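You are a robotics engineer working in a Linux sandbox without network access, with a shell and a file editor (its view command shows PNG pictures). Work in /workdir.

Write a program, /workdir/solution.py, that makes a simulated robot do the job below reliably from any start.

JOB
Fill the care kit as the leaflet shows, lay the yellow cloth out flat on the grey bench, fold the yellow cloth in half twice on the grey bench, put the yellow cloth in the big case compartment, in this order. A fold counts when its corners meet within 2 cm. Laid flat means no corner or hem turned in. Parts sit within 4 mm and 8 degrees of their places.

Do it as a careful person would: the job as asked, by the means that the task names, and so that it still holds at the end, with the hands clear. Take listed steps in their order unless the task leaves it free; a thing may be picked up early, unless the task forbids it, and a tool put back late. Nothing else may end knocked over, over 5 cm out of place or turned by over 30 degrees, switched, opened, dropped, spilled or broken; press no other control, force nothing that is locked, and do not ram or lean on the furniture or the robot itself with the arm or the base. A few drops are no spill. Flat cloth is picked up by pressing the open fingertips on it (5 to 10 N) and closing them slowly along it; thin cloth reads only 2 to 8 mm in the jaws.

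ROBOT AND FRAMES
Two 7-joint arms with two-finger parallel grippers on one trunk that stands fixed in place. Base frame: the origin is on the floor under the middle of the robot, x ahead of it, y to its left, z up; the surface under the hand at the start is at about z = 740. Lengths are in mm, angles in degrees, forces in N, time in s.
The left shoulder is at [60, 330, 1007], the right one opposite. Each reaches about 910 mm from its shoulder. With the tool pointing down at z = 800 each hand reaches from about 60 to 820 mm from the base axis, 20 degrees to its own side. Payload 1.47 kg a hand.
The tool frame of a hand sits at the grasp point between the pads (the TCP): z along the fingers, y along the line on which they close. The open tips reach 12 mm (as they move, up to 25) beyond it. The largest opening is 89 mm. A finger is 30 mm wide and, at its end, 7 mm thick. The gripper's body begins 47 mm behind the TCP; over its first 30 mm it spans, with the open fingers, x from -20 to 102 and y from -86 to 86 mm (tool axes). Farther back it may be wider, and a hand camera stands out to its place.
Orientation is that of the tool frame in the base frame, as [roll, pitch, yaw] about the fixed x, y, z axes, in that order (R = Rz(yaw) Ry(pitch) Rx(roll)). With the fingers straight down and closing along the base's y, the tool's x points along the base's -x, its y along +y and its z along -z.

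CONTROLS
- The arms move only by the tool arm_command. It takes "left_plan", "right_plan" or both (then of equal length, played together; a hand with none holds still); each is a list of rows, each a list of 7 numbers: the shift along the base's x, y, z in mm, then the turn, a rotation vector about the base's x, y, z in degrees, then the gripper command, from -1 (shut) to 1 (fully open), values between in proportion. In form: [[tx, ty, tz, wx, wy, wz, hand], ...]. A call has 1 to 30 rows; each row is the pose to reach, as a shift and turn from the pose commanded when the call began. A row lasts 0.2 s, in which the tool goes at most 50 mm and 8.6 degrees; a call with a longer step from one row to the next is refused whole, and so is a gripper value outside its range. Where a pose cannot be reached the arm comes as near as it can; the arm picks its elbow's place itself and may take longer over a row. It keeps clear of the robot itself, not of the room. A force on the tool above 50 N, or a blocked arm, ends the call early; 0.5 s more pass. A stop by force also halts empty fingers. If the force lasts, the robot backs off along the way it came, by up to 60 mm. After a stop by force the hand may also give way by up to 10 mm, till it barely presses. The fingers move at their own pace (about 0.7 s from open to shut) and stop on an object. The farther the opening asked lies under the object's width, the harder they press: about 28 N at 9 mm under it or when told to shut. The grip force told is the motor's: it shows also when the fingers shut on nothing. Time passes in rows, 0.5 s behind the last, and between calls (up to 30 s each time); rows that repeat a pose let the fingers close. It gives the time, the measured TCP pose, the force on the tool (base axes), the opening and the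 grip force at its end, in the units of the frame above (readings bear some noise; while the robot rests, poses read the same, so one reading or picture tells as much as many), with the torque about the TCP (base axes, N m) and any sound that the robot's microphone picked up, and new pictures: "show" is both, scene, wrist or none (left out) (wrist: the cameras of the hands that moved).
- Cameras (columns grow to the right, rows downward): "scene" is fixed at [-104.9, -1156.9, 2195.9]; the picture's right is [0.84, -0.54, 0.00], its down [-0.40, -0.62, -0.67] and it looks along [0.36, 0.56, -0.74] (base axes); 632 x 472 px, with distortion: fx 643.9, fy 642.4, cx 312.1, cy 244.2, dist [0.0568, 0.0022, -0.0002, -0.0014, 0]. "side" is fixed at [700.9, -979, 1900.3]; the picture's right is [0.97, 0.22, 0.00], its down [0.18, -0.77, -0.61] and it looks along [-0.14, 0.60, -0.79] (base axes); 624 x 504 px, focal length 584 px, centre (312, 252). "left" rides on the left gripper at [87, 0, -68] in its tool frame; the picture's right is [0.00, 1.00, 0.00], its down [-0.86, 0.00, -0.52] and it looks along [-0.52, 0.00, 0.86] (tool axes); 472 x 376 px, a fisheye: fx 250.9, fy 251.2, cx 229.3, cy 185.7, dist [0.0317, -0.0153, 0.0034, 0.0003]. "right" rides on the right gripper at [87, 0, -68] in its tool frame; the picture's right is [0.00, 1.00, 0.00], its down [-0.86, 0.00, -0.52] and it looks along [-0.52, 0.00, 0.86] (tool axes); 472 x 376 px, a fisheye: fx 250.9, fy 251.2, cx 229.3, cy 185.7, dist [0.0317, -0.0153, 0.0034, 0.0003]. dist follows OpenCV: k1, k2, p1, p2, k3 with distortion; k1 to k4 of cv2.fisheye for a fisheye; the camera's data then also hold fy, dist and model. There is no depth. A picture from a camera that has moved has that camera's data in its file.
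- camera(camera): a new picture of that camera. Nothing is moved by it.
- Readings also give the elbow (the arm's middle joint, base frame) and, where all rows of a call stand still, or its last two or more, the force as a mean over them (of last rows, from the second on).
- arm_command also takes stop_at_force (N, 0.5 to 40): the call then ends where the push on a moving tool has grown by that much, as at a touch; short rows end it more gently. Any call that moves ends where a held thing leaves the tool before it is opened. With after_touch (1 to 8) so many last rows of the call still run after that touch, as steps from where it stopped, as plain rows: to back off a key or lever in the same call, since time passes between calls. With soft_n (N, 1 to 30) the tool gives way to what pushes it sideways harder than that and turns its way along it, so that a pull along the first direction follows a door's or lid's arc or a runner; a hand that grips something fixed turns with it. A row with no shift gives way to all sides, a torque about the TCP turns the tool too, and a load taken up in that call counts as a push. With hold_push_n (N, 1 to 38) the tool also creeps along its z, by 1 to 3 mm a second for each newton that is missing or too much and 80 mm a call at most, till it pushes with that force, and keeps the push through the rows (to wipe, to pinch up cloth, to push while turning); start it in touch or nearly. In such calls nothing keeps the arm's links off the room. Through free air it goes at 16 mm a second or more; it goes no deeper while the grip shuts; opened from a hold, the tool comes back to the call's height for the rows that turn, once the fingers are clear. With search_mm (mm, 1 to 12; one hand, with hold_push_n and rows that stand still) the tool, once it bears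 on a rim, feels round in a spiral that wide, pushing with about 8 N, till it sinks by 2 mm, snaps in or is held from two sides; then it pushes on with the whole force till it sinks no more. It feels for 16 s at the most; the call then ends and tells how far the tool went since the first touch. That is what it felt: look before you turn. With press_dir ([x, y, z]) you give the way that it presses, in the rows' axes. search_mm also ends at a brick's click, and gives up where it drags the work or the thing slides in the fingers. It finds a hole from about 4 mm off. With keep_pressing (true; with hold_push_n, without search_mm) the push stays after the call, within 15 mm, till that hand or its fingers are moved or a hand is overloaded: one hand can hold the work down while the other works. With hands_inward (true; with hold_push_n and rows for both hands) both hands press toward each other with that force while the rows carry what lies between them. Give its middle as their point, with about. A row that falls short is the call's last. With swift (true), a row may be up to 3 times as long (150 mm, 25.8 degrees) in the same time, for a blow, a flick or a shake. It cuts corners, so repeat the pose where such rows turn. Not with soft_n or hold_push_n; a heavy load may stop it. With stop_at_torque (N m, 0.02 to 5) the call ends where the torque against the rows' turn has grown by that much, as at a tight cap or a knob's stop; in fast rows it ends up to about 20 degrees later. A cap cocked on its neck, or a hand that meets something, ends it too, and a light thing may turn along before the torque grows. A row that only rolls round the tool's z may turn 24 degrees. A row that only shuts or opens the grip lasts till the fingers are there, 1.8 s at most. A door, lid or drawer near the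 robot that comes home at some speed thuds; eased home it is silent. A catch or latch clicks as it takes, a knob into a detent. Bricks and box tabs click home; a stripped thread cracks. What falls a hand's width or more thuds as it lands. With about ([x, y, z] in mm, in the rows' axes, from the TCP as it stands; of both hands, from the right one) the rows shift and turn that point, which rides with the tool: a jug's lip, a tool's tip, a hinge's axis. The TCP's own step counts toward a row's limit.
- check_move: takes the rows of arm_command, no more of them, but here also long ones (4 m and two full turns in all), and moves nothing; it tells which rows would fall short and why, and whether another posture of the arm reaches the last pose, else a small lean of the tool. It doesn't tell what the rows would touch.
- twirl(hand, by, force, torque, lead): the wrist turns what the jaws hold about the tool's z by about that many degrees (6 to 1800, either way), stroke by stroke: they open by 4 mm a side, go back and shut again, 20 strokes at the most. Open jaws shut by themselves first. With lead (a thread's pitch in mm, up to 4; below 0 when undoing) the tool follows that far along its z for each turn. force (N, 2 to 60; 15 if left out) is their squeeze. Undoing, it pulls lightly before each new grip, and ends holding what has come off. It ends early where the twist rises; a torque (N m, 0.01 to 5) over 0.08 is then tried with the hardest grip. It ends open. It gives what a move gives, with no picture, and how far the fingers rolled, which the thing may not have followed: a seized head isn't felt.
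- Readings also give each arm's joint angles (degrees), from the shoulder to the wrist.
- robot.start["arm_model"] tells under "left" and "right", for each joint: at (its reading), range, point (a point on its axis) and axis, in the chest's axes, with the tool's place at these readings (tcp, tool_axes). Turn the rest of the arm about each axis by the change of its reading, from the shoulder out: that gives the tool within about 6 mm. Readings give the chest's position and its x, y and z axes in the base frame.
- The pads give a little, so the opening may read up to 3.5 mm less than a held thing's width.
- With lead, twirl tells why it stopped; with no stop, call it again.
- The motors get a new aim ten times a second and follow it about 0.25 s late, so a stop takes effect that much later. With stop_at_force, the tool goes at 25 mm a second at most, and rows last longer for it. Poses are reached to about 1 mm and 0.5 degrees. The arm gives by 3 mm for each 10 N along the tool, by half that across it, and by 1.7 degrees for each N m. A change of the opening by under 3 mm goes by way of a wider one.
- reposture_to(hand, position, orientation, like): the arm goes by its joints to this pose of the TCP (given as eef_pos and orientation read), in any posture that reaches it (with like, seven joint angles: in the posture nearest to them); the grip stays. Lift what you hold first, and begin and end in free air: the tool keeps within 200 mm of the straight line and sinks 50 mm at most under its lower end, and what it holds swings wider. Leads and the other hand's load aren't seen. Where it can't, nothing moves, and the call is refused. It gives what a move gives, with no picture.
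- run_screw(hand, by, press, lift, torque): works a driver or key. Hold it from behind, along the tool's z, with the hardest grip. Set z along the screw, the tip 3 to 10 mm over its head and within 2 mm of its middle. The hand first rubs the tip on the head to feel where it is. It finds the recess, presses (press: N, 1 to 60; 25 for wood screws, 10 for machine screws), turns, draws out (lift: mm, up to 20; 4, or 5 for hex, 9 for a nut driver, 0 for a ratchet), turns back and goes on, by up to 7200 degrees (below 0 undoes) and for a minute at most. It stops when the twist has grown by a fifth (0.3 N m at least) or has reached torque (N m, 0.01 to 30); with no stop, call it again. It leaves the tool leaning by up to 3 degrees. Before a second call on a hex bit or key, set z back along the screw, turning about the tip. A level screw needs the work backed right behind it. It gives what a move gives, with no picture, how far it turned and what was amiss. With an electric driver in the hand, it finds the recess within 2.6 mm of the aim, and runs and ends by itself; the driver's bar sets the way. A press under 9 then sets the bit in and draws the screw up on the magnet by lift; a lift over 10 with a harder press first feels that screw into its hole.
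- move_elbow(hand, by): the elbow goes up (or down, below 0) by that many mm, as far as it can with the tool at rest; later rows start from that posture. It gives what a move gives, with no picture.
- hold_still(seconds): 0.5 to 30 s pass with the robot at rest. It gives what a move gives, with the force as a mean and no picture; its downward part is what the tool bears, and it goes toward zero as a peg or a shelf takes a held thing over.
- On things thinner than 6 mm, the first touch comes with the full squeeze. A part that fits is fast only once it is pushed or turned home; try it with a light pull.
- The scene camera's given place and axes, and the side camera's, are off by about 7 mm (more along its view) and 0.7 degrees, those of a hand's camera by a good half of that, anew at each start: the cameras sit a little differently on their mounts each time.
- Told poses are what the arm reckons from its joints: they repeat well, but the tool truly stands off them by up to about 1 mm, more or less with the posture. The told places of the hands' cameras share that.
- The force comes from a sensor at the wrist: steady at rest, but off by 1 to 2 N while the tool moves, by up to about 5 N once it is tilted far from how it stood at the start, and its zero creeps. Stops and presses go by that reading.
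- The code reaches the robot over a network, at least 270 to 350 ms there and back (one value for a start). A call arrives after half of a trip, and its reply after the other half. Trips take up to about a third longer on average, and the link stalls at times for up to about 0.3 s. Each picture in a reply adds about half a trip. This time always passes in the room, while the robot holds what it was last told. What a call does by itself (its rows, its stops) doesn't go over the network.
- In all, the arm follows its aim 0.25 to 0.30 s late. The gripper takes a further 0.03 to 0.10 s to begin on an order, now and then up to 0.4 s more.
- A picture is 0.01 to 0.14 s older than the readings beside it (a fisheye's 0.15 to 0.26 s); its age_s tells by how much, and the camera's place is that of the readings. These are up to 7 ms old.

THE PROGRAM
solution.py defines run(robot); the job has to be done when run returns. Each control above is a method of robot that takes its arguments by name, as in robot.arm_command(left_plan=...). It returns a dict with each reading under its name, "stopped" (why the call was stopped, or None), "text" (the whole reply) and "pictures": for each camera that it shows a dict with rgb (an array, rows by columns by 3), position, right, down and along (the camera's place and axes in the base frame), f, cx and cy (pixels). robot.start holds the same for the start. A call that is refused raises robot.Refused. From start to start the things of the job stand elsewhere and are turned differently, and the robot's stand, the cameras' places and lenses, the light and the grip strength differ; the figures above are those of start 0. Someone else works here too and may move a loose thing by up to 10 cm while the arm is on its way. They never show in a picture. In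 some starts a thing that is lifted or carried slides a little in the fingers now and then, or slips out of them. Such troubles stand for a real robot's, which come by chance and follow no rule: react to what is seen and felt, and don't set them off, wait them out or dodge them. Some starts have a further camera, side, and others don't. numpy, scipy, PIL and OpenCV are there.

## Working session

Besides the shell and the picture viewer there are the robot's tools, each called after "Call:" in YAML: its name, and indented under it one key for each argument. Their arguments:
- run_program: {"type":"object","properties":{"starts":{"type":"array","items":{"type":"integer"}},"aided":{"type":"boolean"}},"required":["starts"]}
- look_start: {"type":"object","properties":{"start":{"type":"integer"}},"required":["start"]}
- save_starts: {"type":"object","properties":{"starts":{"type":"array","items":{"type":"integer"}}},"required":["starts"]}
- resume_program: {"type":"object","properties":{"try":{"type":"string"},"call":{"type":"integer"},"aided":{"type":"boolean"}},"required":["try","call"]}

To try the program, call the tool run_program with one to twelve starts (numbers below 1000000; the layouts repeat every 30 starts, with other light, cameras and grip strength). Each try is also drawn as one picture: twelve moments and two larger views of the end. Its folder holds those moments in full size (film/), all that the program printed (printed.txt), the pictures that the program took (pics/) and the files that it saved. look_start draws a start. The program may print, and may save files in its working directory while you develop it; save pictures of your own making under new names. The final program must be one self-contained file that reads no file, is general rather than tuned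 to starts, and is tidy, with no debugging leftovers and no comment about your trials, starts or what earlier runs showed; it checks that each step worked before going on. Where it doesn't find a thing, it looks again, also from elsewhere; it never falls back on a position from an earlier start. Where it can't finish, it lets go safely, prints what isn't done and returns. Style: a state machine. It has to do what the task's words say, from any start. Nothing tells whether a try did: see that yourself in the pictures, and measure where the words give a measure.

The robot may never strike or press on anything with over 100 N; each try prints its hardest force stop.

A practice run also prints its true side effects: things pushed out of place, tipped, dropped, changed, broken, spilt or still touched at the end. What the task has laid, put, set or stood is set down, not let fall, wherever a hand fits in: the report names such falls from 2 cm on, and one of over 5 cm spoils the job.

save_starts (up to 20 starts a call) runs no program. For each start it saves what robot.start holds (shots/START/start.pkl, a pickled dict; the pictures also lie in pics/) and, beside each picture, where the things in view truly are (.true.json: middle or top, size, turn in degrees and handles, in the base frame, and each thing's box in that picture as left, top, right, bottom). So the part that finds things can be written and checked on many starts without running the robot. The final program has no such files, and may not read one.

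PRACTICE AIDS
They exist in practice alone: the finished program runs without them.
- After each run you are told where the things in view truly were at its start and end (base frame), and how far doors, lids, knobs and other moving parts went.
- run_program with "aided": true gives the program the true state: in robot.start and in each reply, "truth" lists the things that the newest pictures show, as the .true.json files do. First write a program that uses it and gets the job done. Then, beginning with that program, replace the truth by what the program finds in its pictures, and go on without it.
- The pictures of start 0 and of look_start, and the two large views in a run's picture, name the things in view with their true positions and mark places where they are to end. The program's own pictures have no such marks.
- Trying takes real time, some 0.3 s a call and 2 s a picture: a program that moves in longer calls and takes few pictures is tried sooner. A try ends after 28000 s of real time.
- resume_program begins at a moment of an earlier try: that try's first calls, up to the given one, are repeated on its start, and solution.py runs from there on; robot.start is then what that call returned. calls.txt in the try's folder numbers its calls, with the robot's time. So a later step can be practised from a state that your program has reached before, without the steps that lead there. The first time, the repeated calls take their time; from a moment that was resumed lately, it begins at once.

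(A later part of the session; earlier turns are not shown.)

```bash
cd /workdir; cat src/c_vision.py src/g_worker.py src/z_run.py
```

```text
# ------------------------------------------------------------------ pictures

def hand_boxes(opening):
    """Boxes that enclose a hand, in its tool axes: fingertips, fingers, joints, links, body, motor, camera, wrist."""
    tip, half = tip_reach(opening), opening / 2
    boxes = [((-15, half, tip - 13), (15, half + 7, tip)), ((-15, half, tip - 42), (15, half + 12, tip - 13)),
             ((-16, half, -60), (16, half + 20, tip - 42)), ((-16, half / 2, -75), (16, 58 + 0.32 * opening, tip - 60))]
    boxes = [box for (x0, y0, z0), (x1, y1, z1) in boxes for box in (((x0, y0, z0), (x1, y1, z1)), ((x0, -y1, z0), (x1, -y0, z1)))]
    return np.array(boxes + [((-25, -53, -155), (30, 53, -47)), ((-57, -35, -120), (-25, 35, -83)),
                             ((30, -16, -100), (105, 16, -50)), ((-40, -40, -300), (40, 40, -155))], float)


def surface(boxes, spacing):
    """Points all over the faces of some boxes."""
    points = []
    for low, high in boxes:
        grid = np.stack(np.meshgrid(*(np.linspace(a, b, int((b - a) / spacing) + 2) for a, b in zip(low, high))), -1).reshape(-1, 3)
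        points.append(grid[((grid == low) | (grid == high)).any(1)])
    return np.vstack(points)


MOUNT_DOUBT = np.array([4.0, 4.0, 6.0, 0.4, 0.4, 0.4])

# Ranges of hue (degrees), saturation and value (percent, the bench being 56), and how telling a match is.
COLOURS = {
    "orange": ((15, 23), (65, 95), (25, 150), 1.0), "handle": ((22, 30), (47, 69), (22, 90), 1.0),
    "brown": ((13, 28), (48, 95), (8, 48), 1.0), "label": ((26, 62), (10, 26), (22, 150), 0.5),
    "blue": ((208, 226), (45, 95), (15, 150), 1.0), "red": ((-8, 10), (58, 95), (20, 150), 1.0),
    "green": ((115, 150), (32, 70), (15, 60), 1.0), "gold": ((36, 68), (38, 90), (8, 150), 1.0),
    "white": ((-180, 180), (-9, 13), (28, 150), 0.15), "black": ((-180, 180), (-9, 110), (-9, 25), 0.4),
    "foam": ((-180, 180), (-9, 16), (5, 32), 1.0), "wood": ((25, 37), (28, 50), (35, 150), 1.0),
    "paper": ((0, 50), (4, 30), (35, 150), 1.0), "bench": ((-180, 180), (-9, 4), (25, 150), 1.0),
    "bristle": ((-20, 50), (9, 45), (2, 30), 0.7), "yellow": ((36, 58), (42, 100), (14, 150), 1.0),
}


class Camera:
    """What is learnt about a hand's camera: how it really sits on its mount, and its colour cast."""

    def __init__(self):
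        self.mount = np.zeros(6)
        self.gain = None


class View:
    """One fisheye picture of a hand's camera."""

    def __init__(self, picture, camera, hand_pose, opening):
        self.camera, self.hand_pose, self.opening = camera, hand_pose, opening
        self.told = Pose(picture["position"], np.array([picture["right"], picture["down"], picture["along"]]).T)
        self.focal, self.centre = vec(picture["f"], picture["fy"]), vec(picture["cx"], picture["cy"])
        self.bend = vec(picture["dist"][3::-1], 1)
        rgb = np.asarray(picture["rgb"], np.float32)
        if camera.gain is None:
            light = rgb.mean(-1)
            grey = (np.ptp(rgb, axis=-1) < 0.3 * light) & (light > np.median(light))
            camera.gain = 142 / np.median(rgb[grey], axis=0)
        self.rgb = rgb * camera.gain
        self.hsv = cv2.cvtColor(cv2.GaussianBlur(self.rgb / 255, (0, 0), 0.6), cv2.COLOR_RGB2HSV) * np.float32([1, 100, 100])
        self.clear = cv2.circle(np.zeros(rgb.shape[:2], np.float32), tuple(map(int, self.centre)), 267, 1, -1)
        self.evidence_for = {}
        for box in hand_boxes(opening)[:9]:
            self.hide(hand_pose(surface([box], 20)))

    def pose(self, mount=None):
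        return self.told @ Pose().moved(self.camera.mount if mount is None else mount)

    def project(self, points, mount=None):
        seen = self.pose(mount).own(points)
        radius = np.maximum(np.hypot(seen[..., 0], seen[..., 1]), 1e-9)
        angle = np.minimum(np.arctan2(radius, seen[..., 2]), 1.5)
        return self.centre + self.focal * seen[..., :2] * (angle * np.polyval(self.bend, angle ** 2) / radius)[..., None]

    def rays(self, pixels):
        offset = (np.asarray(pixels, float) - self.centre) / self.focal
        angle = bent = norm(offset)
        for _ in range(4):
            angle = bent / np.polyval(self.bend, angle ** 2)
        return np.concatenate([unit(offset) * np.sin(angle)[..., None], np.cos(angle)[..., None]], -1) @ self.pose().axes.T

    def hide(self, points):
        """Marks what lies behind a body with these points as out of sight: clear is 0 there, elsewhere 1."""
        outline = cv2.convexHull(np.int32(np.round(self.project(points))))
        cv2.polylines(cv2.fillConvexPoly(self.clear, outline, 0), [outline], True, 0, 2)
        self.evidence_for = {}

    def share_of(self, colour):
        """For each pixel, from 0 to 1, how well it has that colour."""
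        share = 1.0
        for channel, (low, high), softness in zip(range(3), COLOURS[colour], (3, 6, 6)):
            off = self.hsv[..., channel] - (low + high) / 2
            inside = (high - low) / 2 - abs(wrap(off) if channel == 0 else off)
            share = share * np.clip(0.5 + inside / softness, 0, 1)
        return share.astype(np.float32)

    def evidence(self, colour):
        """For each pixel, how much it speaks for that colour (or, below zero, against it)."""
        if colour not in self.evidence_for:
            self.evidence_for[colour] = (self.share_of(colour) * (COLOURS[colour][3] + 0.45) - 0.45) * self.clear
        return self.evidence_for[colour]

    def on_level(self, pixels, z):
        """The points at height z that these pixels show."""
        eye, rays = self.pose().place, self.rays(pixels)
        return eye + rays * ((z - eye[2]) / np.minimum(rays[..., 2], -0.05))[..., None]


def sample(image, pixels, outside=0.0):
    """The image's values at these pixels, of any array shape."""
    flat = np.asarray(pixels, np.float32).reshape(-1, 2)
    sheet = np.resize(flat, (len(flat) // 1024 + 1, 1024, 2))
    values = cv2.remap(image, sheet, None, cv2.INTER_LINEAR, borderMode=cv2.BORDER_CONSTANT, borderValue=[outside] * 4)
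    return values.reshape(-1, *image.shape[2:])[:len(flat)].reshape(np.shape(pixels)[:-1] + image.shape[2:])


def find_edges(view, points, tangents, sense, reach):
    """Looks across projected lines, reach pixels to each side, for the edges that they make in the picture.
    With sense +1 or -1 the picture has to get lighter to the line's right or left, with 0 any change counts.
    Returns the edges' pixels, their normals and how sure each is."""
    pixels = view.project(points)
    along = unit(view.project(points + 0.3 * tangents) - pixels)
    across = along @ [[0, 1], [-1, 0]]
    offsets = np.arange(-reach - 2, reach + 2.1, 0.5)
    comb = pixels[:, None, None] + offsets[:, None, None] * across[:, None, None] + np.c_[[-1.2, 0, 1.2]] * along[:, None, None]
    slope = ndimage.gaussian_filter1d(sample(view.rgb, comb).mean(2), 1.4, axis=1, order=1, mode="nearest")
    strength = np.where(sense[:, None] == 0, norm(slope) / 1.7, sense[:, None] * slope.mean(-1))
    strength *= sample(view.clear, comb[:, :, 1]) > 0.99
    middle = strength[:, 1:-1]
    peaks = (middle > strength[:, :-2]) & (middle > strength[:, 2:]) & (strength[:, :-2] > 0) & (strength[:, 2:] > 0)
    best = np.argmax(middle * peaks * np.exp(-0.5 * (offsets[1:-1] / reach) ** 2), axis=1)
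    before, peak, after = (strength[np.arange(len(best)), best + k] for k in range(3))
    offset = offsets[best + 1] + 0.25 * (before - after) / np.minimum(before - 2 * peak + after, -1e-6)
    sure = np.clip(peak / 3, 0, 1) * peaks[np.arange(len(best)), best]
    return pixels + np.where(sure > 0, offset, 0)[:, None] * across, across, sure


def fit_to_edges(thing, pose, views, doubt, reaches=(4, 3, 2, 2), remount=False):
    """Moves a thing till its contours lie on the pictures' edges. doubt(pose) gives what is known beforehand,
    as misses in standard deviations. With remount, the camera's place on its mount is fitted too.
    Returns the pose and the share of the contours in sight that found their edge."""
    camera, share = views[0].camera, 0.0
    for reach in np.repeat(reaches, 2):
        marks, in_sight = [], 0
        for view in views:
            points, tangents, sense = thing.contours(pose.own(view.pose().place))
            marks.append((view, points, *find_edges(view, pose(points), tangents @ pose.axes.T, sense, reach)))
            in_sight += sample(view.clear, view.project(pose(points))).sum()

        def misses(change):
            now, mount = pose.moved(change[:6]), camera.mount + (change[6:] if remount else 0)
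            return vec(*[np.sum((view.project(now(points), mount) - pixels) * normals, -1)
                         for view, points, pixels, normals, _ in marks], doubt(now), mount / MOUNT_DOUBT)

        steps = 0.01 * np.eye(12 if remount else 6)
        miss, sure = misses(0 * steps[0]), vec(*[mark[-1] for mark in marks])
        jacobian = np.array([misses(step) - miss for step in steps]).T / 0.01
        weights, change = np.ones(len(miss)), 0 * steps[0]
        for _ in range(5):
            left = (miss + jacobian @ change)[:len(sure)]
            weights[:len(sure)] = 0.6 * sure / (1 + (left / (0.25 * reach)) ** 2)
            change = -np.linalg.solve(jacobian.T * weights @ jacobian + 0.02 * np.eye(len(steps)), jacobian.T * weights @ miss)
        pose, share = pose.moved(change[:6]), np.sum(sure * (abs(left) < 0.8)) / max(in_sight, 30)
        if remount:
            camera.mount = camera.mount + change[6:]
    return pose, share


def colour_match(thing, places, axes, views):
    """For many poses of a thing: its area (square mm, summed over the views) that shows in the right colours,
    less what does not."""
    own_places, own_normals, colours = thing.skin
    points = own_places @ axes.transpose(0, 2, 1) + places[:, None]
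    normals = own_normals @ axes.transpose(0, 2, 1)
    score = np.zeros(len(places))
    for view in views:
        area = np.maximum(np.einsum("ijk,ijk->ij", normals, unit(view.pose().place - points)), 0)
        pixels = view.project(points)
        for colour in set(colours):
            patches = colours == colour
            score += np.sum(area[:, patches] * sample(view.evidence(colour), pixels[:, patches]), 1)
    return score


def evolve(rate, places, axes, shift, swivel, rounds=9):
    """Breeds from the given poses the one that rate likes best; shift and swivel give the first steps' sizes."""
    random = np.random.default_rng(0)
    for scale in 0.72 ** np.arange(rounds):
        best = np.argsort(-rate(places, axes))[:int(4 + 20 * scale)]
        parents = np.tile(best, 130 // len(best))
        noise = random.normal(size=(2, len(parents), 3)) * scale * (np.arange(len(parents)) >= len(best))[:, None]
        places, axes = places[parents] + noise[0] * shift, turn(noise[1] * swivel) @ axes[parents]
    best = np.argmax(rate(places, axes))
    return Pose(places[best], axes[best])


def colour_spots(views, colour, points, count):
    """Those of the points, well apart, on which most views show a patch of that colour."""
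    votes = sum(sample(cv2.GaussianBlur(view.share_of(colour) * view.clear, (0, 0), 5), view.project(points)) for view in views)
    spots = []
    while len(spots) < count and votes.max() > 0.1:
        spots.append(points[np.argmax(votes)])
        votes[norm(points[:, :2] - spots[-1][:2]) < 60] = 0
    return spots


# -------------------------------------------------------------------- worker

def eye(target, yaw, height, slant):
    """The tool pose from which a hand's camera sees a target from that height, slanting along the yaw."""
    axes = down(yaw, toward(yaw) * (slant - 31))
    camera = vec(target) + vec(-toward(yaw) * height * np.tan(np.radians(slant - 8)), height)
    return Pose(camera - axes @ [87, 0, -68], axes)


PARKED = {"left": Pose([400, 330, 1050], down(270)), "right": Pose([400, -400, 1050], down(90))}


class Worker:
    """What the robot knows of the bench, and the ways of looking and moving that all states share."""

    def __init__(self, robot):
        self.arms = Arms(robot)
        self.cameras = {hand: Camera() for hand in HANDS}
        self.case = self.board = self.leaflet = None
        self.furniture = Ground()
        self.loose = {}
        self.seated = []
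        self.move = self.in_hand = None

    def standing(self):
        """The parts that are not in a hand, with their poses."""
        return {**self.loose, **{part: self.case @ part.seat() for part in self.seated}}

    def room(self, hand="right", without=None):
        ground = self.furniture
        for part, pose in self.standing().items():
            if part is not without:
                ground = ground.with_points(pose(part.shell))
        return Room(ground, self.arms.model[hand])

    def view(self, hand):
        picture = self.arms.call("camera", camera=hand)["pictures"][hand]
        return View(picture, self.cameras[hand], self.arms.pose(hand), self.arms.opening(hand))

    def look(self, hand, poses):
        """Views from those of the poses that the arm reaches."""
        views, room = [], self.room(hand)
        for pose in poses:
            if room.reaches(pose):
                self.travel(hand, pose, room)
                views.append(self.view(hand))
        return views

    def travel(self, hand, goal, room=None):
        """Goes to a pose, rising on the way as far as the hand and its load need to clear everything."""
        arms, ground = self.arms, (room or self.room(hand)).wide
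        points = np.vstack(hand_points(arms.opening(hand), arms.asked[hand]))
        if self.in_hand and self.in_hand[0] == hand:
            points = np.vstack([points, self.in_hand[1](self.move.part.rims)])
        first = arms.present_pose(hand)
        change = arms.wound_pose(hand, *goal, first) - first
        count = int(max(norm(change[:3]) / 30, (abs(change[3]) + norm(change[4:])) / 7.5)) + 2
        poses = [Pose(pose[:3], down(pose[3], pose[4:])) for pose in np.linspace(first, first + change, count)]
        lack = np.array([14 - ground.clearance(pose(points)).min() for pose in poses])
        lifts = np.max(lack - 25 * np.maximum(abs(np.arange(count) - np.c_[:count]) - 1, 0), 1, initial=0)
        arms.go(**{hand: [pose.raised(lift) for pose, lift in zip(poses, lifts)][int(lifts[0] == 0):] + [goal]})

    def feel_along(self, hand, goal, force=4.0, step=2.5):
        """Goes slowly to a pose, or till the hand meets something; returns how far it then is from it."""
        self.arms.move(**{hand: [goal]}, step=step, stop_at_force=force)
        return norm(self.arms.place(hand) - goal.place)

    def back_off(self, hand, by):
        self.arms.go(**{hand: [self.arms.pose(hand) @ Pose([0, 0, -by])]}, step=20)

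    def rise(self, hand, by):
        self.arms.go(**{hand: [self.arms.pose(hand).raised(by)]}, step=20)


# ------------------------------------------------------------ the state machine

def run(robot):
    job = ClothStates(robot)
    state, visits, troubles = job.get_ready, Counter(), Counter()
    while state:
        visits[state.__name__] += 1
        if visits[state.__name__] > 20 or max(troubles.values(), default=0) >= 4:
            return job.give_up(state.__name__)
        try:
            state = state()
        except Trouble as trouble:
            print(f"{state.__name__}: {trouble}")
            troubles[str(trouble)] += 1
            state = job.recover_kit
```

```bash
cd /workdir; cat src/h_kit.py; cat src/e_grips.py
```

```text
# ------------------------------------------------------- states: the care kit

class KitStates(Worker):
    """Each state does one step, checks it and returns the next state."""
    FREE_SPOTS = [(80, -330), (-20, -280), (180, -350), (40, 270), (-40, 270), (140, 320)]
    HANDOVER = vec(430, 0, 930)

    def get_ready(self):
        self.arms.go(left=[(PARKED["left"].place, None)])
        for hand in HANDS:
            self.arms.reposture(hand, *PARKED[hand])
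        return self.find_case

    def find_case(self):
        """Finds the case, then measures it from several sides, which also tells how the camera sits."""
        shape = Case(self.seated)
        for y in (-360, -120, -560, 100):
            views = self.look("right", [eye((470, y, 760), 90, 400, 20)])
            case, score = shape.seek(views, rectangle(150, 800, y - 350, y + 350, 765, 10), self.case)
            if score > 0.45:
                break
        else:
            raise Trouble("the case is not in sight")
        yaw = bearing(case.axes[:, 0])
        views += self.look("right", [eye(case([0, -100, 0]), yaw + side, 230 if self.in_hand else 190, 25) for side in (90, 180, 270)])
        on_rim = near(case, [50, 50, 0.05], [0.03, 0.03, 20])
        case, _ = fit_to_edges(shape, case, views, on_rim, (14, 8), remount=True)
        self.case = case
        for view in views:
            self.hide_parts(view)
        shape.open_pockets = [part for part in PARTS if part not in self.seated]
        self.case, share = fit_to_edges(shape, case, views, on_rim, (4, 2, 2), remount=True)
        if share < 0.45:
            raise Trouble("the case could not be measured")
        self.board = self.board or self.case @ Pose([72, 0, -30])
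        if self.leaflet:
            self.furniture = furnished(self.board, self.case, self.leaflet)
        return self.seat_part if self.in_hand else self.find_parts

    def hide_parts(self, view):
        for part in self.seated:
            view.hide((self.case @ part.seat())(part.rims[part.rims[:, 2] > 6 - part.half_height]))
        if self.in_hand:
            view.hide((view.hand_pose @ self.in_hand[1])(self.move.part.rims))

    def find_parts(self):
        """Looks over the board for the parts that are not seated, and farther afield for any that is missing."""
        self.arms.asked["right"] = FULLY_OPEN
        wanted, found, views = [part for part in PARTS if part not in self.seated], {}, []
        for spots in ([(128, 110), (128, -110)], [(-70, 200), (-70, -220)], [(200, 280), (200, -300)]):
            targets = [self.board(vec(spot, 8)) for spot in spots]
            sights = [eye(target, 290, 290, 30) for target in targets] + [eye(target, 70, 290, 30) for target in targets[::-1]]
            views += self.look("right", sights if self.arms.present_pose("right")[3] > 180 else sights[::-1])
            self.leaflet = self.leaflet or Leaflet().seek(views, self.board @ Pose([258, 0, -12]))[0]
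            self.furniture = furnished(self.board, self.case, self.leaflet)
            points = self.board(np.mgrid[-220:380:7, -420:380:7, -4:80:12].reshape(3, -1).T)
            points = points[self.furniture.clearance(points) > 4]
            for part in wanted:
                if part not in found:
                    pose, trust = part.seek(views, points, self.furniture)
                    if trust > 0.48:
                        found[part] = part.settled(pose, self.furniture)
                    elif self.sits_right(part, views):
                        self.seated.append(part)
            self.loose, wanted = found, [part for part in wanted if part not in self.seated]
            if len(found) == len(wanted):
                break
        return self.choose_move

    def choose_move(self):
        """Plans for the next part of the leaflet: into its pocket if that can be done in one go,
        else to a better place or stance; if no grip fits, a neighbour is moved away."""
        due = next((part for part in PARTS if part not in self.seated), None)
        if due is None:
            return self.check_kit
        if due not in self.loose:
            raise Trouble(f"the {due.name} is not in sight")
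        room, pose = self.room(without=due), self.loose[due]
        move = plan_move(due, grips_on(due), pose, turned_ways(due, self.case @ due.seat()), room, 30)
        if move:
            self.move, self.seat_in_case, self.carry_on = move, self.case.inverse() @ move.goal, self.seat_part
            return self.take_part
        distances = {part: norm(other.place - pose.place) for part, other in self.loose.items()}
        for part in sorted(distances, key=distances.get):
            move, self.carry_on = self.plan_detour(part) if distances[part] < 130 else (None, None)
            if move:
                self.move = move
                return self.take_part
        raise Trouble(f"no grip fits the {due.name}")

    def free_stances(self, part, room, stances, spots=FREE_SPOTS):
        """The part with these axes on the free spots of the bench."""
        places = [vec(self.board(vec(x - 72, y, 0))[:2], BENCH_Z) for x, y in spots]
        places = [place for place in places if room.ground.clearance(place + rectangle(-60, 60, -60, 60, 1, 6)).min() > 0]
        return [Pose(place - UP * (part.rims @ axes[2]).min(), axes) for place in places for axes in stances]

    def plan_detour(self, part):
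        """A move that leaves a part upright on a free spot, or at least nearer to that, and the state that ends it."""
        room, pose = self.room(without=part), self.loose[part]
        upright = turn(np.outer(range(0, 360, 15), UP))
        if part.stretch and part.tilt(pose) > 55:
            rolls, roll = ((90, -90), -45) if part.tilt(pose) < 135 else ((180,), -135)
            goals = [Pose(self.HANDOVER, turn([0, 0, yaw]) @ turn([roll, 0, 0])) for yaw in (0, -30, 30)]
            goals = [way for goal in goals for way in turned_ways(part, goal)]
            return plan_move(part, end_grips_on(part, rolls), pose, goals, room, 55), self.hand_over
        lying = [axes @ turn([0, pitch, 0]) for axes in upright[::3] for pitch in (90, -90)]
        for stances in (upright, lying)[:1 if part.stretch else 2]:
            move = plan_move(part, grips_on(part, -1 if part.tilt(pose) > 130 else 1), pose, self.free_stances(part, room, stances), room, 75)
            if move:
                return move, self.set_aside
        return None, None

    def take_part(self):
        """Checks from close by that the part is still there, grips it and lifts it."""
        arms, move, part = self.arms, self.move, self.move.part
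        arms.asked["right"] = move.opening
        self.travel("right", backed_off(move.start @ move.grip, HOVER_Z))
        view = self.view("right")
        pose, share = fit_to_edges(part, move.start, [view], part.resting_doubt(move.start))
        if share < 0.42:
            raise Trouble(f"the {part.name} is no longer where it was seen")
        grasp = pose @ move.grip
        depth = tip_reach(move.opening) - move.grip.own(part.rims)[:, 2].min()
        arms.go(right=[backed_off(grasp, HOVER_Z - 15), grasp @ Pose([0, 0, -depth - 6])], step=20)
        if self.feel_along("right", grasp, step=4) > 4:
            raise Trouble(f"the fingers met something above the {part.name}")
        self.grip_part("right", pose)
        del self.loose[part]
        arms.go(right=[arms.pose("right").raised(8) @ Pose([0, 0, -25])], step=10)
        return self.carry_on

    def grip_part(self, hand, pose):
        """Shuts the fingers on the part at that pose, which brings it to their middle."""
        part = self.move.part
        held = part.squeezed(self.arms.pose(hand).inverse() @ pose)
        self.arms.set_fingers({hand: 0})
        if not -8 < self.arms.opening(hand) - width_in(part, held.inverse()) < 3:
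            raise Trouble(f"the fingers did not close on the {part.name}")
        self.in_hand = hand, held

    def see_load(self, view):
        """Measures how the part sits in the fingers, where it may have slid or swung."""
        (hand, held), part, tool = self.in_hand, self.move.part, view.hand_pose
        fits = []
        for sag, pitch, handicap in ((0, 0, 0), (4, 0, 0.1), (8, 0, 0.15), (3, 12, 0.15), (3, -12, 0.15)):
            start = (tool @ held.moved(vec(0, 0, 0, 0, pitch, 0))).raised(-sag)
            pose, share = fit_to_edges(part, start, [view], near(start, [3, 0.3, 2], [0.5, 6, 1], tool.axes))
            fits.append((share - handicap, pose))
        share, pose = max(fits, key=lambda fit: fit[0])
        if share > 0.3:
            self.in_hand = hand, tool.inverse() @ pose

    def holding(self, pose):
        """The tool's pose that gives the part in hand this pose."""
        return pose @ self.in_hand[1].inverse()

    def seat_part(self):
        """Lines the part up over its pocket by sight, and feels it down to the pocket's floor."""
        arms, part, shape = self.arms, self.move.part, Case()
        shape.open_pockets = [other for other in PARTS if other not in self.seated]
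        self.travel("right", self.holding(self.case @ self.seat_in_case).raised(30))
        view = self.view("right")
        self.see_load(view)
        self.hide_parts(view)
        case, share = fit_to_edges(shape, self.case, [view], near(self.case, [4, 4, 0.05], [0.03, 0.03, 0.7]), (6, 3, 2))
        if share < 0.4:
            self.rise("right", 50)
            return self.find_case
        self.case = case
        home = self.holding(self.case @ self.seat_in_case)
        arms.go(right=[home.raised(22), home.raised(16)], step=10)
        self.feel_along("right", home.raised(-1.5), step=2)
        if arms.place("right")[2] > home.place[2] + 7:
            arms.call("arm_command", right_plan=[[0] * 6 + [-1]] * 3, hold_push_n=6, search_mm=4, press_dir=[0, 0, -1])
        if arms.place("right")[2] > home.place[2] + 7:
            self.rise("right", 15)
            return self.seat_part
        self.release("right")
        self.seated.append(part)
        if not self.sits_right(part, [self.view("right")]):
            return self.check_kit
        return self.choose_move

    def release(self, hand):
        part, held = self.move.part, self.in_hand[1]
        pose = self.arms.pose(hand) @ held
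        self.arms.set_fingers({hand: width_in(part, held.inverse()) + 7})
        self.in_hand = None
        self.rise(hand, 70)
        return pose

    def sits_right(self, part, views):
        seat = self.case @ part.seat()
        pose, share = fit_to_edges(part, seat, views, near(seat, 1.5, 2))
        return share > 0.38 and norm(pose.place - seat.place) < 5.5 and part.tilt(pose) < 7

    def put_down(self, hand, goal):
        """Lowers the part in hand till it stands, and lets go of it."""
        self.travel(hand, self.holding(goal).raised(30))
        if hand == "right":
            self.see_load(self.view(hand))
        self.arms.go(**{hand: [self.holding(goal).raised(8)]}, step=10)
        self.feel_along(hand, self.holding(goal).raised(-8), step=2)
        self.loose[self.move.part] = self.move.part.settled(self.release(hand), self.furniture)

    def set_aside(self):
        self.put_down("right", self.move.goal)
        return self.choose_move

    def hand_over(self):
        """Passes the brush to the left hand, which sets it down a quarter turn nearer to upright."""
        arms, part = self.arms, self.move.part
        self.travel("right", self.holding(self.move.goal))
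        self.see_load(self.view("right"))
        right = arms.pose("right")
        pose = right @ self.in_hand[1]
        length = pose.axes[:, 0] * np.sign(pose.axes[0, 0])
        fingers = max(np.vstack([pose.axes.T[1:], -pose.axes.T[1:]]), key=lambda side: side @ [0, -1, -1])
        end = pose.place - length * END_GRIP * np.sign((right.place - pose.place) @ length)
        left = Pose(end - 21 * fingers, np.c_[length, np.cross(fingers, length), fingers])
        held, room = left.inverse() @ pose, self.room("left")
        stances = [down(yaw) @ held.axes for yaw in (225, 270)]
        goals = self.free_stances(part, room, stances, [spot for spot in self.FREE_SPOTS if spot[1] > 0])
        goals = [goal for goal in goals if room.reaches(goal @ held.inverse())]
        arms.asked["left"] = width_in(part, held.inverse()) + 16
        if not goals or gap_between(left, arms.asked["left"], right, arms.opening("right")) < 1:
            raise Trouble("there is no room to pass the brush over")
        self.travel("left", left @ Pose([0, 0, -110]))
        arms.go(left=[left @ Pose([0, 0, -28])], step=20)
        if self.feel_along("left", left, step=4) > 4:
            self.back_off("left", 100)
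            raise Trouble("the left hand met something at the brush")
        self.grip_part("left", pose)
        self.move.start = goals[0]
        arms.set_fingers({"right": arms.opening("right") + 14})
        self.back_off("right", 100)
        self.travel("right", PARKED["right"])
        self.put_down("left", goals[0])
        self.travel("left", PARKED["left"])
        return self.choose_move

    def check_kit(self):
        """Looks into the case from two sides; a part that does not sit in its pocket is looked for again."""
        self.arms.asked["right"] = FULLY_OPEN
        yaw = bearing(self.case.axes[:, 0])
        views = self.look("right", [eye(self.case([0, -100, 0]), yaw + side, 220, 25) for side in (90, 180)])
        count, self.seated = len(self.seated), [part for part in self.seated if self.sits_right(part, views)]
        if len(self.seated) < count:
            return self.find_case
        return self.choose_move if count < len(PARTS) else self.find_cloth

    def recover_kit(self):
        """Puts back what is still held, brings the hands clear and looks anew."""
        arms = self.arms
        if self.in_hand and arms.opening(self.in_hand[0]) > 8:
            self.put_down(self.in_hand[0], self.move.start)
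        self.in_hand = None
        for hand in HANDS:
            if arms.place(hand)[2] < HOVER_Z - 10:
                arms.set_fingers({hand: max(self.move.opening, arms.opening(hand))})
                arms.go(**{hand: [backed_off(arms.pose(hand), HOVER_Z)]}, step=20)
        for hand in HANDS:
            if norm(arms.place(hand) - PARKED[hand].place) > 20:
                arms.move(**{hand: [arms.pose(hand).raised(max(BENCH_Z + 220 - arms.place(hand)[2], 0))]})
                arms.reposture(hand, *PARKED[hand])
        return self.find_parts if self.case else self.get_ready


# --------------------------------------------------------------------- grips

END_GRIP = 28.0


def hand_points(*openings):
    """Points all over a hand at these openings, in its tool axes: those of the fingers, and the others."""
    fingers = surface([box for opening in openings for box in hand_boxes(opening)[:4]], 8)
    return fingers, surface(hand_boxes(max(openings))[4:], 22)


def gap_between(one, one_opening, other, other_opening):
    """How far apart two hands are at these poses."""
    points = other.own(one(np.vstack(hand_points(one_opening))))[:, None]
    low, high = hand_boxes(other_opening).transpose(1, 0, 2)
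    return outside_by(np.maximum(low - points, points - high)).min()


class Room:
    """Tells where a hand fits in among the things on the bench, and where its arm reaches."""

    def __init__(self, ground, model):
        self.ground, self.model = ground, model
        self.tight, self.snug, self.wide = (ground.widened(by) for by in (2, 6, 12))

    def cost(self, places, axes, openings, steepest):
        """What speaks against each of many tool poses; infinite where one is impossible."""
        tilt = angle_between(axes[:, :, 2], -UP)
        wrist = places - 247 * axes[:, :, 2] - self.model.shoulder
        twist = abs(wrap(bearing(-axes[:, :, 0].T) - bearing(wrist.T)))
        cost = 2.5 * (tilt / steepest) ** 2 + np.maximum(norm(wrist) - 660, 0) / 30 + np.maximum(70 - twist, 0) / 60
        outward = np.sum(axes[:, :2, 2] * unit(wrist[:, :2]), -1)
        cost += 4 * np.maximum(outward - 0.45, 0)
        cost[(tilt > steepest + 0.5) | (norm(wrist) > 715) | (outward > 0.72)] = np.inf
        left = np.isfinite(cost)
        fingers, others = (points @ axes[left].transpose(0, 2, 1) + places[left, None] for points in hand_points(*openings))
        on_the_way = others - 45 * axes[left, None, :, 2]
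        for ground, points, least, penalty in ((self.tight, fingers, 1.0, np.inf), (self.snug, fingers, 1.0, 1.0),
                                               (self.wide, fingers, 1.0, 0.3), (self.wide, fingers, 3.0, 0.3),
                                               (self.snug, others, 4.0, np.inf), (self.wide, others, 10.0, 0.7),
                                               (self.snug, on_the_way, 4.0, np.inf)):
            cost[left] += np.where(ground.clearance(points).min(1, initial=np.inf) < least, penalty, 0)
        return cost

    def reaches(self, pose):
        """Whether the arm can take that pose, with its links clear of everything."""
        joints = self.model.posture(pose.place, pose.axes)
        if joints is None or joints[5] < 20:
            return False
        elbow, forearm, wrist = self.model.forward(joints)[2][3:6]
        links = np.vstack([np.linspace(elbow, forearm, 8), np.linspace(forearm, wrist, 4)])
        return self.wide.clearance(links[:, None] + 50 * np.vstack([np.eye(3), -np.eye(3)])).min() > 10


def grips_on(part, side=1):
    """Ways to hold a part across its width, from its top's side (1) or its bottom's (-1):
    the tool's pose in the part's frame, and what speaks against it."""
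    radii, heights = part.profile[1:-1].T
    widest = [z for z in np.arange(heights[0], heights[-1]) if np.interp(z, heights, radii) > part.radius - 1.2]
    tip, grips = tip_reach(2 * part.radius), []
    for pitch, rise, depth, slide in product(range(-90, 91, 15), (4, 14, 19, 28), (1, 8), (0, -22, 22) if part.stretch else (0,)):
        axes = turn([0, pitch, 0]) @ down(0)
        fingertips = vec(slide + depth * axes[0, 2], 0, rise + 15 * abs(axes[0, 2]) - part.half_height)
        grip = Pose(axes=np.diag([1, side, side])) @ Pose(fingertips - tip * axes[:, 2], axes)
        line = grip.own([[slide, 0, z] for z in widest])
        contact = np.sum((abs(line[:, 0]) < 15) & (line[:, 2] < tip) & (line[:, 2] > tip - 35))
        if contact >= 8 and grip.own(part.rims)[:, 2].min() > -41 and (pitch or depth == 1):
            grips.append((grip, max(20 - contact, 0) / 10 + abs(slide) / 30 + (pitch != 0) * (8 - depth) / 14))
    return grips


def end_grips_on(part, rolls):
    """Ways to hold a long part near one end, from the sides that these turns about its length bring up."""
    grips = []
    for roll, askew, pitch, slide in product(rolls, (0, -14, 14), (0, 15, 30), (-END_GRIP, END_GRIP)):
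        axes = turn([roll + askew, 0, 0]) @ turn([0, pitch * np.sign(slide), 0]) @ down(0)
        grips.append((Pose(vec(slide, 0, 0) - 21 * axes[:, 2], axes), pitch / 30 + abs(askew) / 6))
    return grips


def width_in(part, grip):
    return np.ptp(grip.own(part.rims)[:, 1])


def turned_ways(part, pose):
    """The poses that cannot be told from this one, as the part is round or alike at both ends."""
    if not part.stretch:
        pose = pose @ level_pose(0, 0, 0, bearing(pose.axes[2]))
    return [pose @ level_pose(0, 0, 0, spin) for spin in range(0, 360, 180 if part.stretch else 15)]


def backed_off(pose, height):
    """The pose from which a hand comes in along its fingers, with its TCP at least at that height."""
    return pose @ Pose([0, 0, min((height - pose.place[2]) / pose.axes[2, 2], -65)])


@dataclass
class Move:
    """A plan to take a part from where it is to a goal."""
    part: Part
    grip: Pose
    opening: float
    start: Pose
    goal: Pose


def plan_move(part, grips, pose, goals, room, steepest):
    """The best Move of a part to any of the goals, with the tool leaning there by no more than steepest;
    None if there is none."""
    if not goals:
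        return None
    starts, width = turned_ways(part, pose), width_in(part, grips[0][0])
    openings = (width + 14, width + 7)

    def costs(poses, opening, limit):
        places = np.stack([pose([grip.place for grip, _ in grips]) for pose in poses], 1).reshape(-1, 3)
        axes = np.stack([pose.axes @ [grip.axes for grip, _ in grips] for pose in poses], 1).reshape(-1, 3, 3)
        return room.cost(places, axes, (opening, width), limit).reshape(len(grips), -1)

    taking = np.stack([costs(starts, openings[0], 48), costs(starts, openings[1], 48) + 1], -1)
    if np.isinf(taking).all():
        return None
    leaving = costs(goals, openings[1], steepest) + np.c_[[cost for _, cost in grips]]
    for _ in range(120):
        k = np.argmin(taking.min((1, 2)) + leaving.min(1))
        (start, opening), goal = divmod(np.argmin(taking[k]), 2), np.argmin(leaving[k])
        take, leave = starts[start] @ grips[k][0], goals[goal] @ grips[k][0]
        if not np.isfinite(taking[k, start, opening] + leaving[k, goal]):
            break
        alike = [np.allclose(grip.axes, grips[k][0].axes) for grip, _ in grips]
        if not (room.reaches(take) and room.reaches(backed_off(take, HOVER_Z))):
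            taking[alike, start] = np.inf
        elif not (room.reaches(leave) and room.reaches(leave.raised(70))):
            leaving[alike, goal] = np.inf
        else:
            return Move(part, grips[k][0], openings[opening], starts[start], goals[goal])
    return None
```

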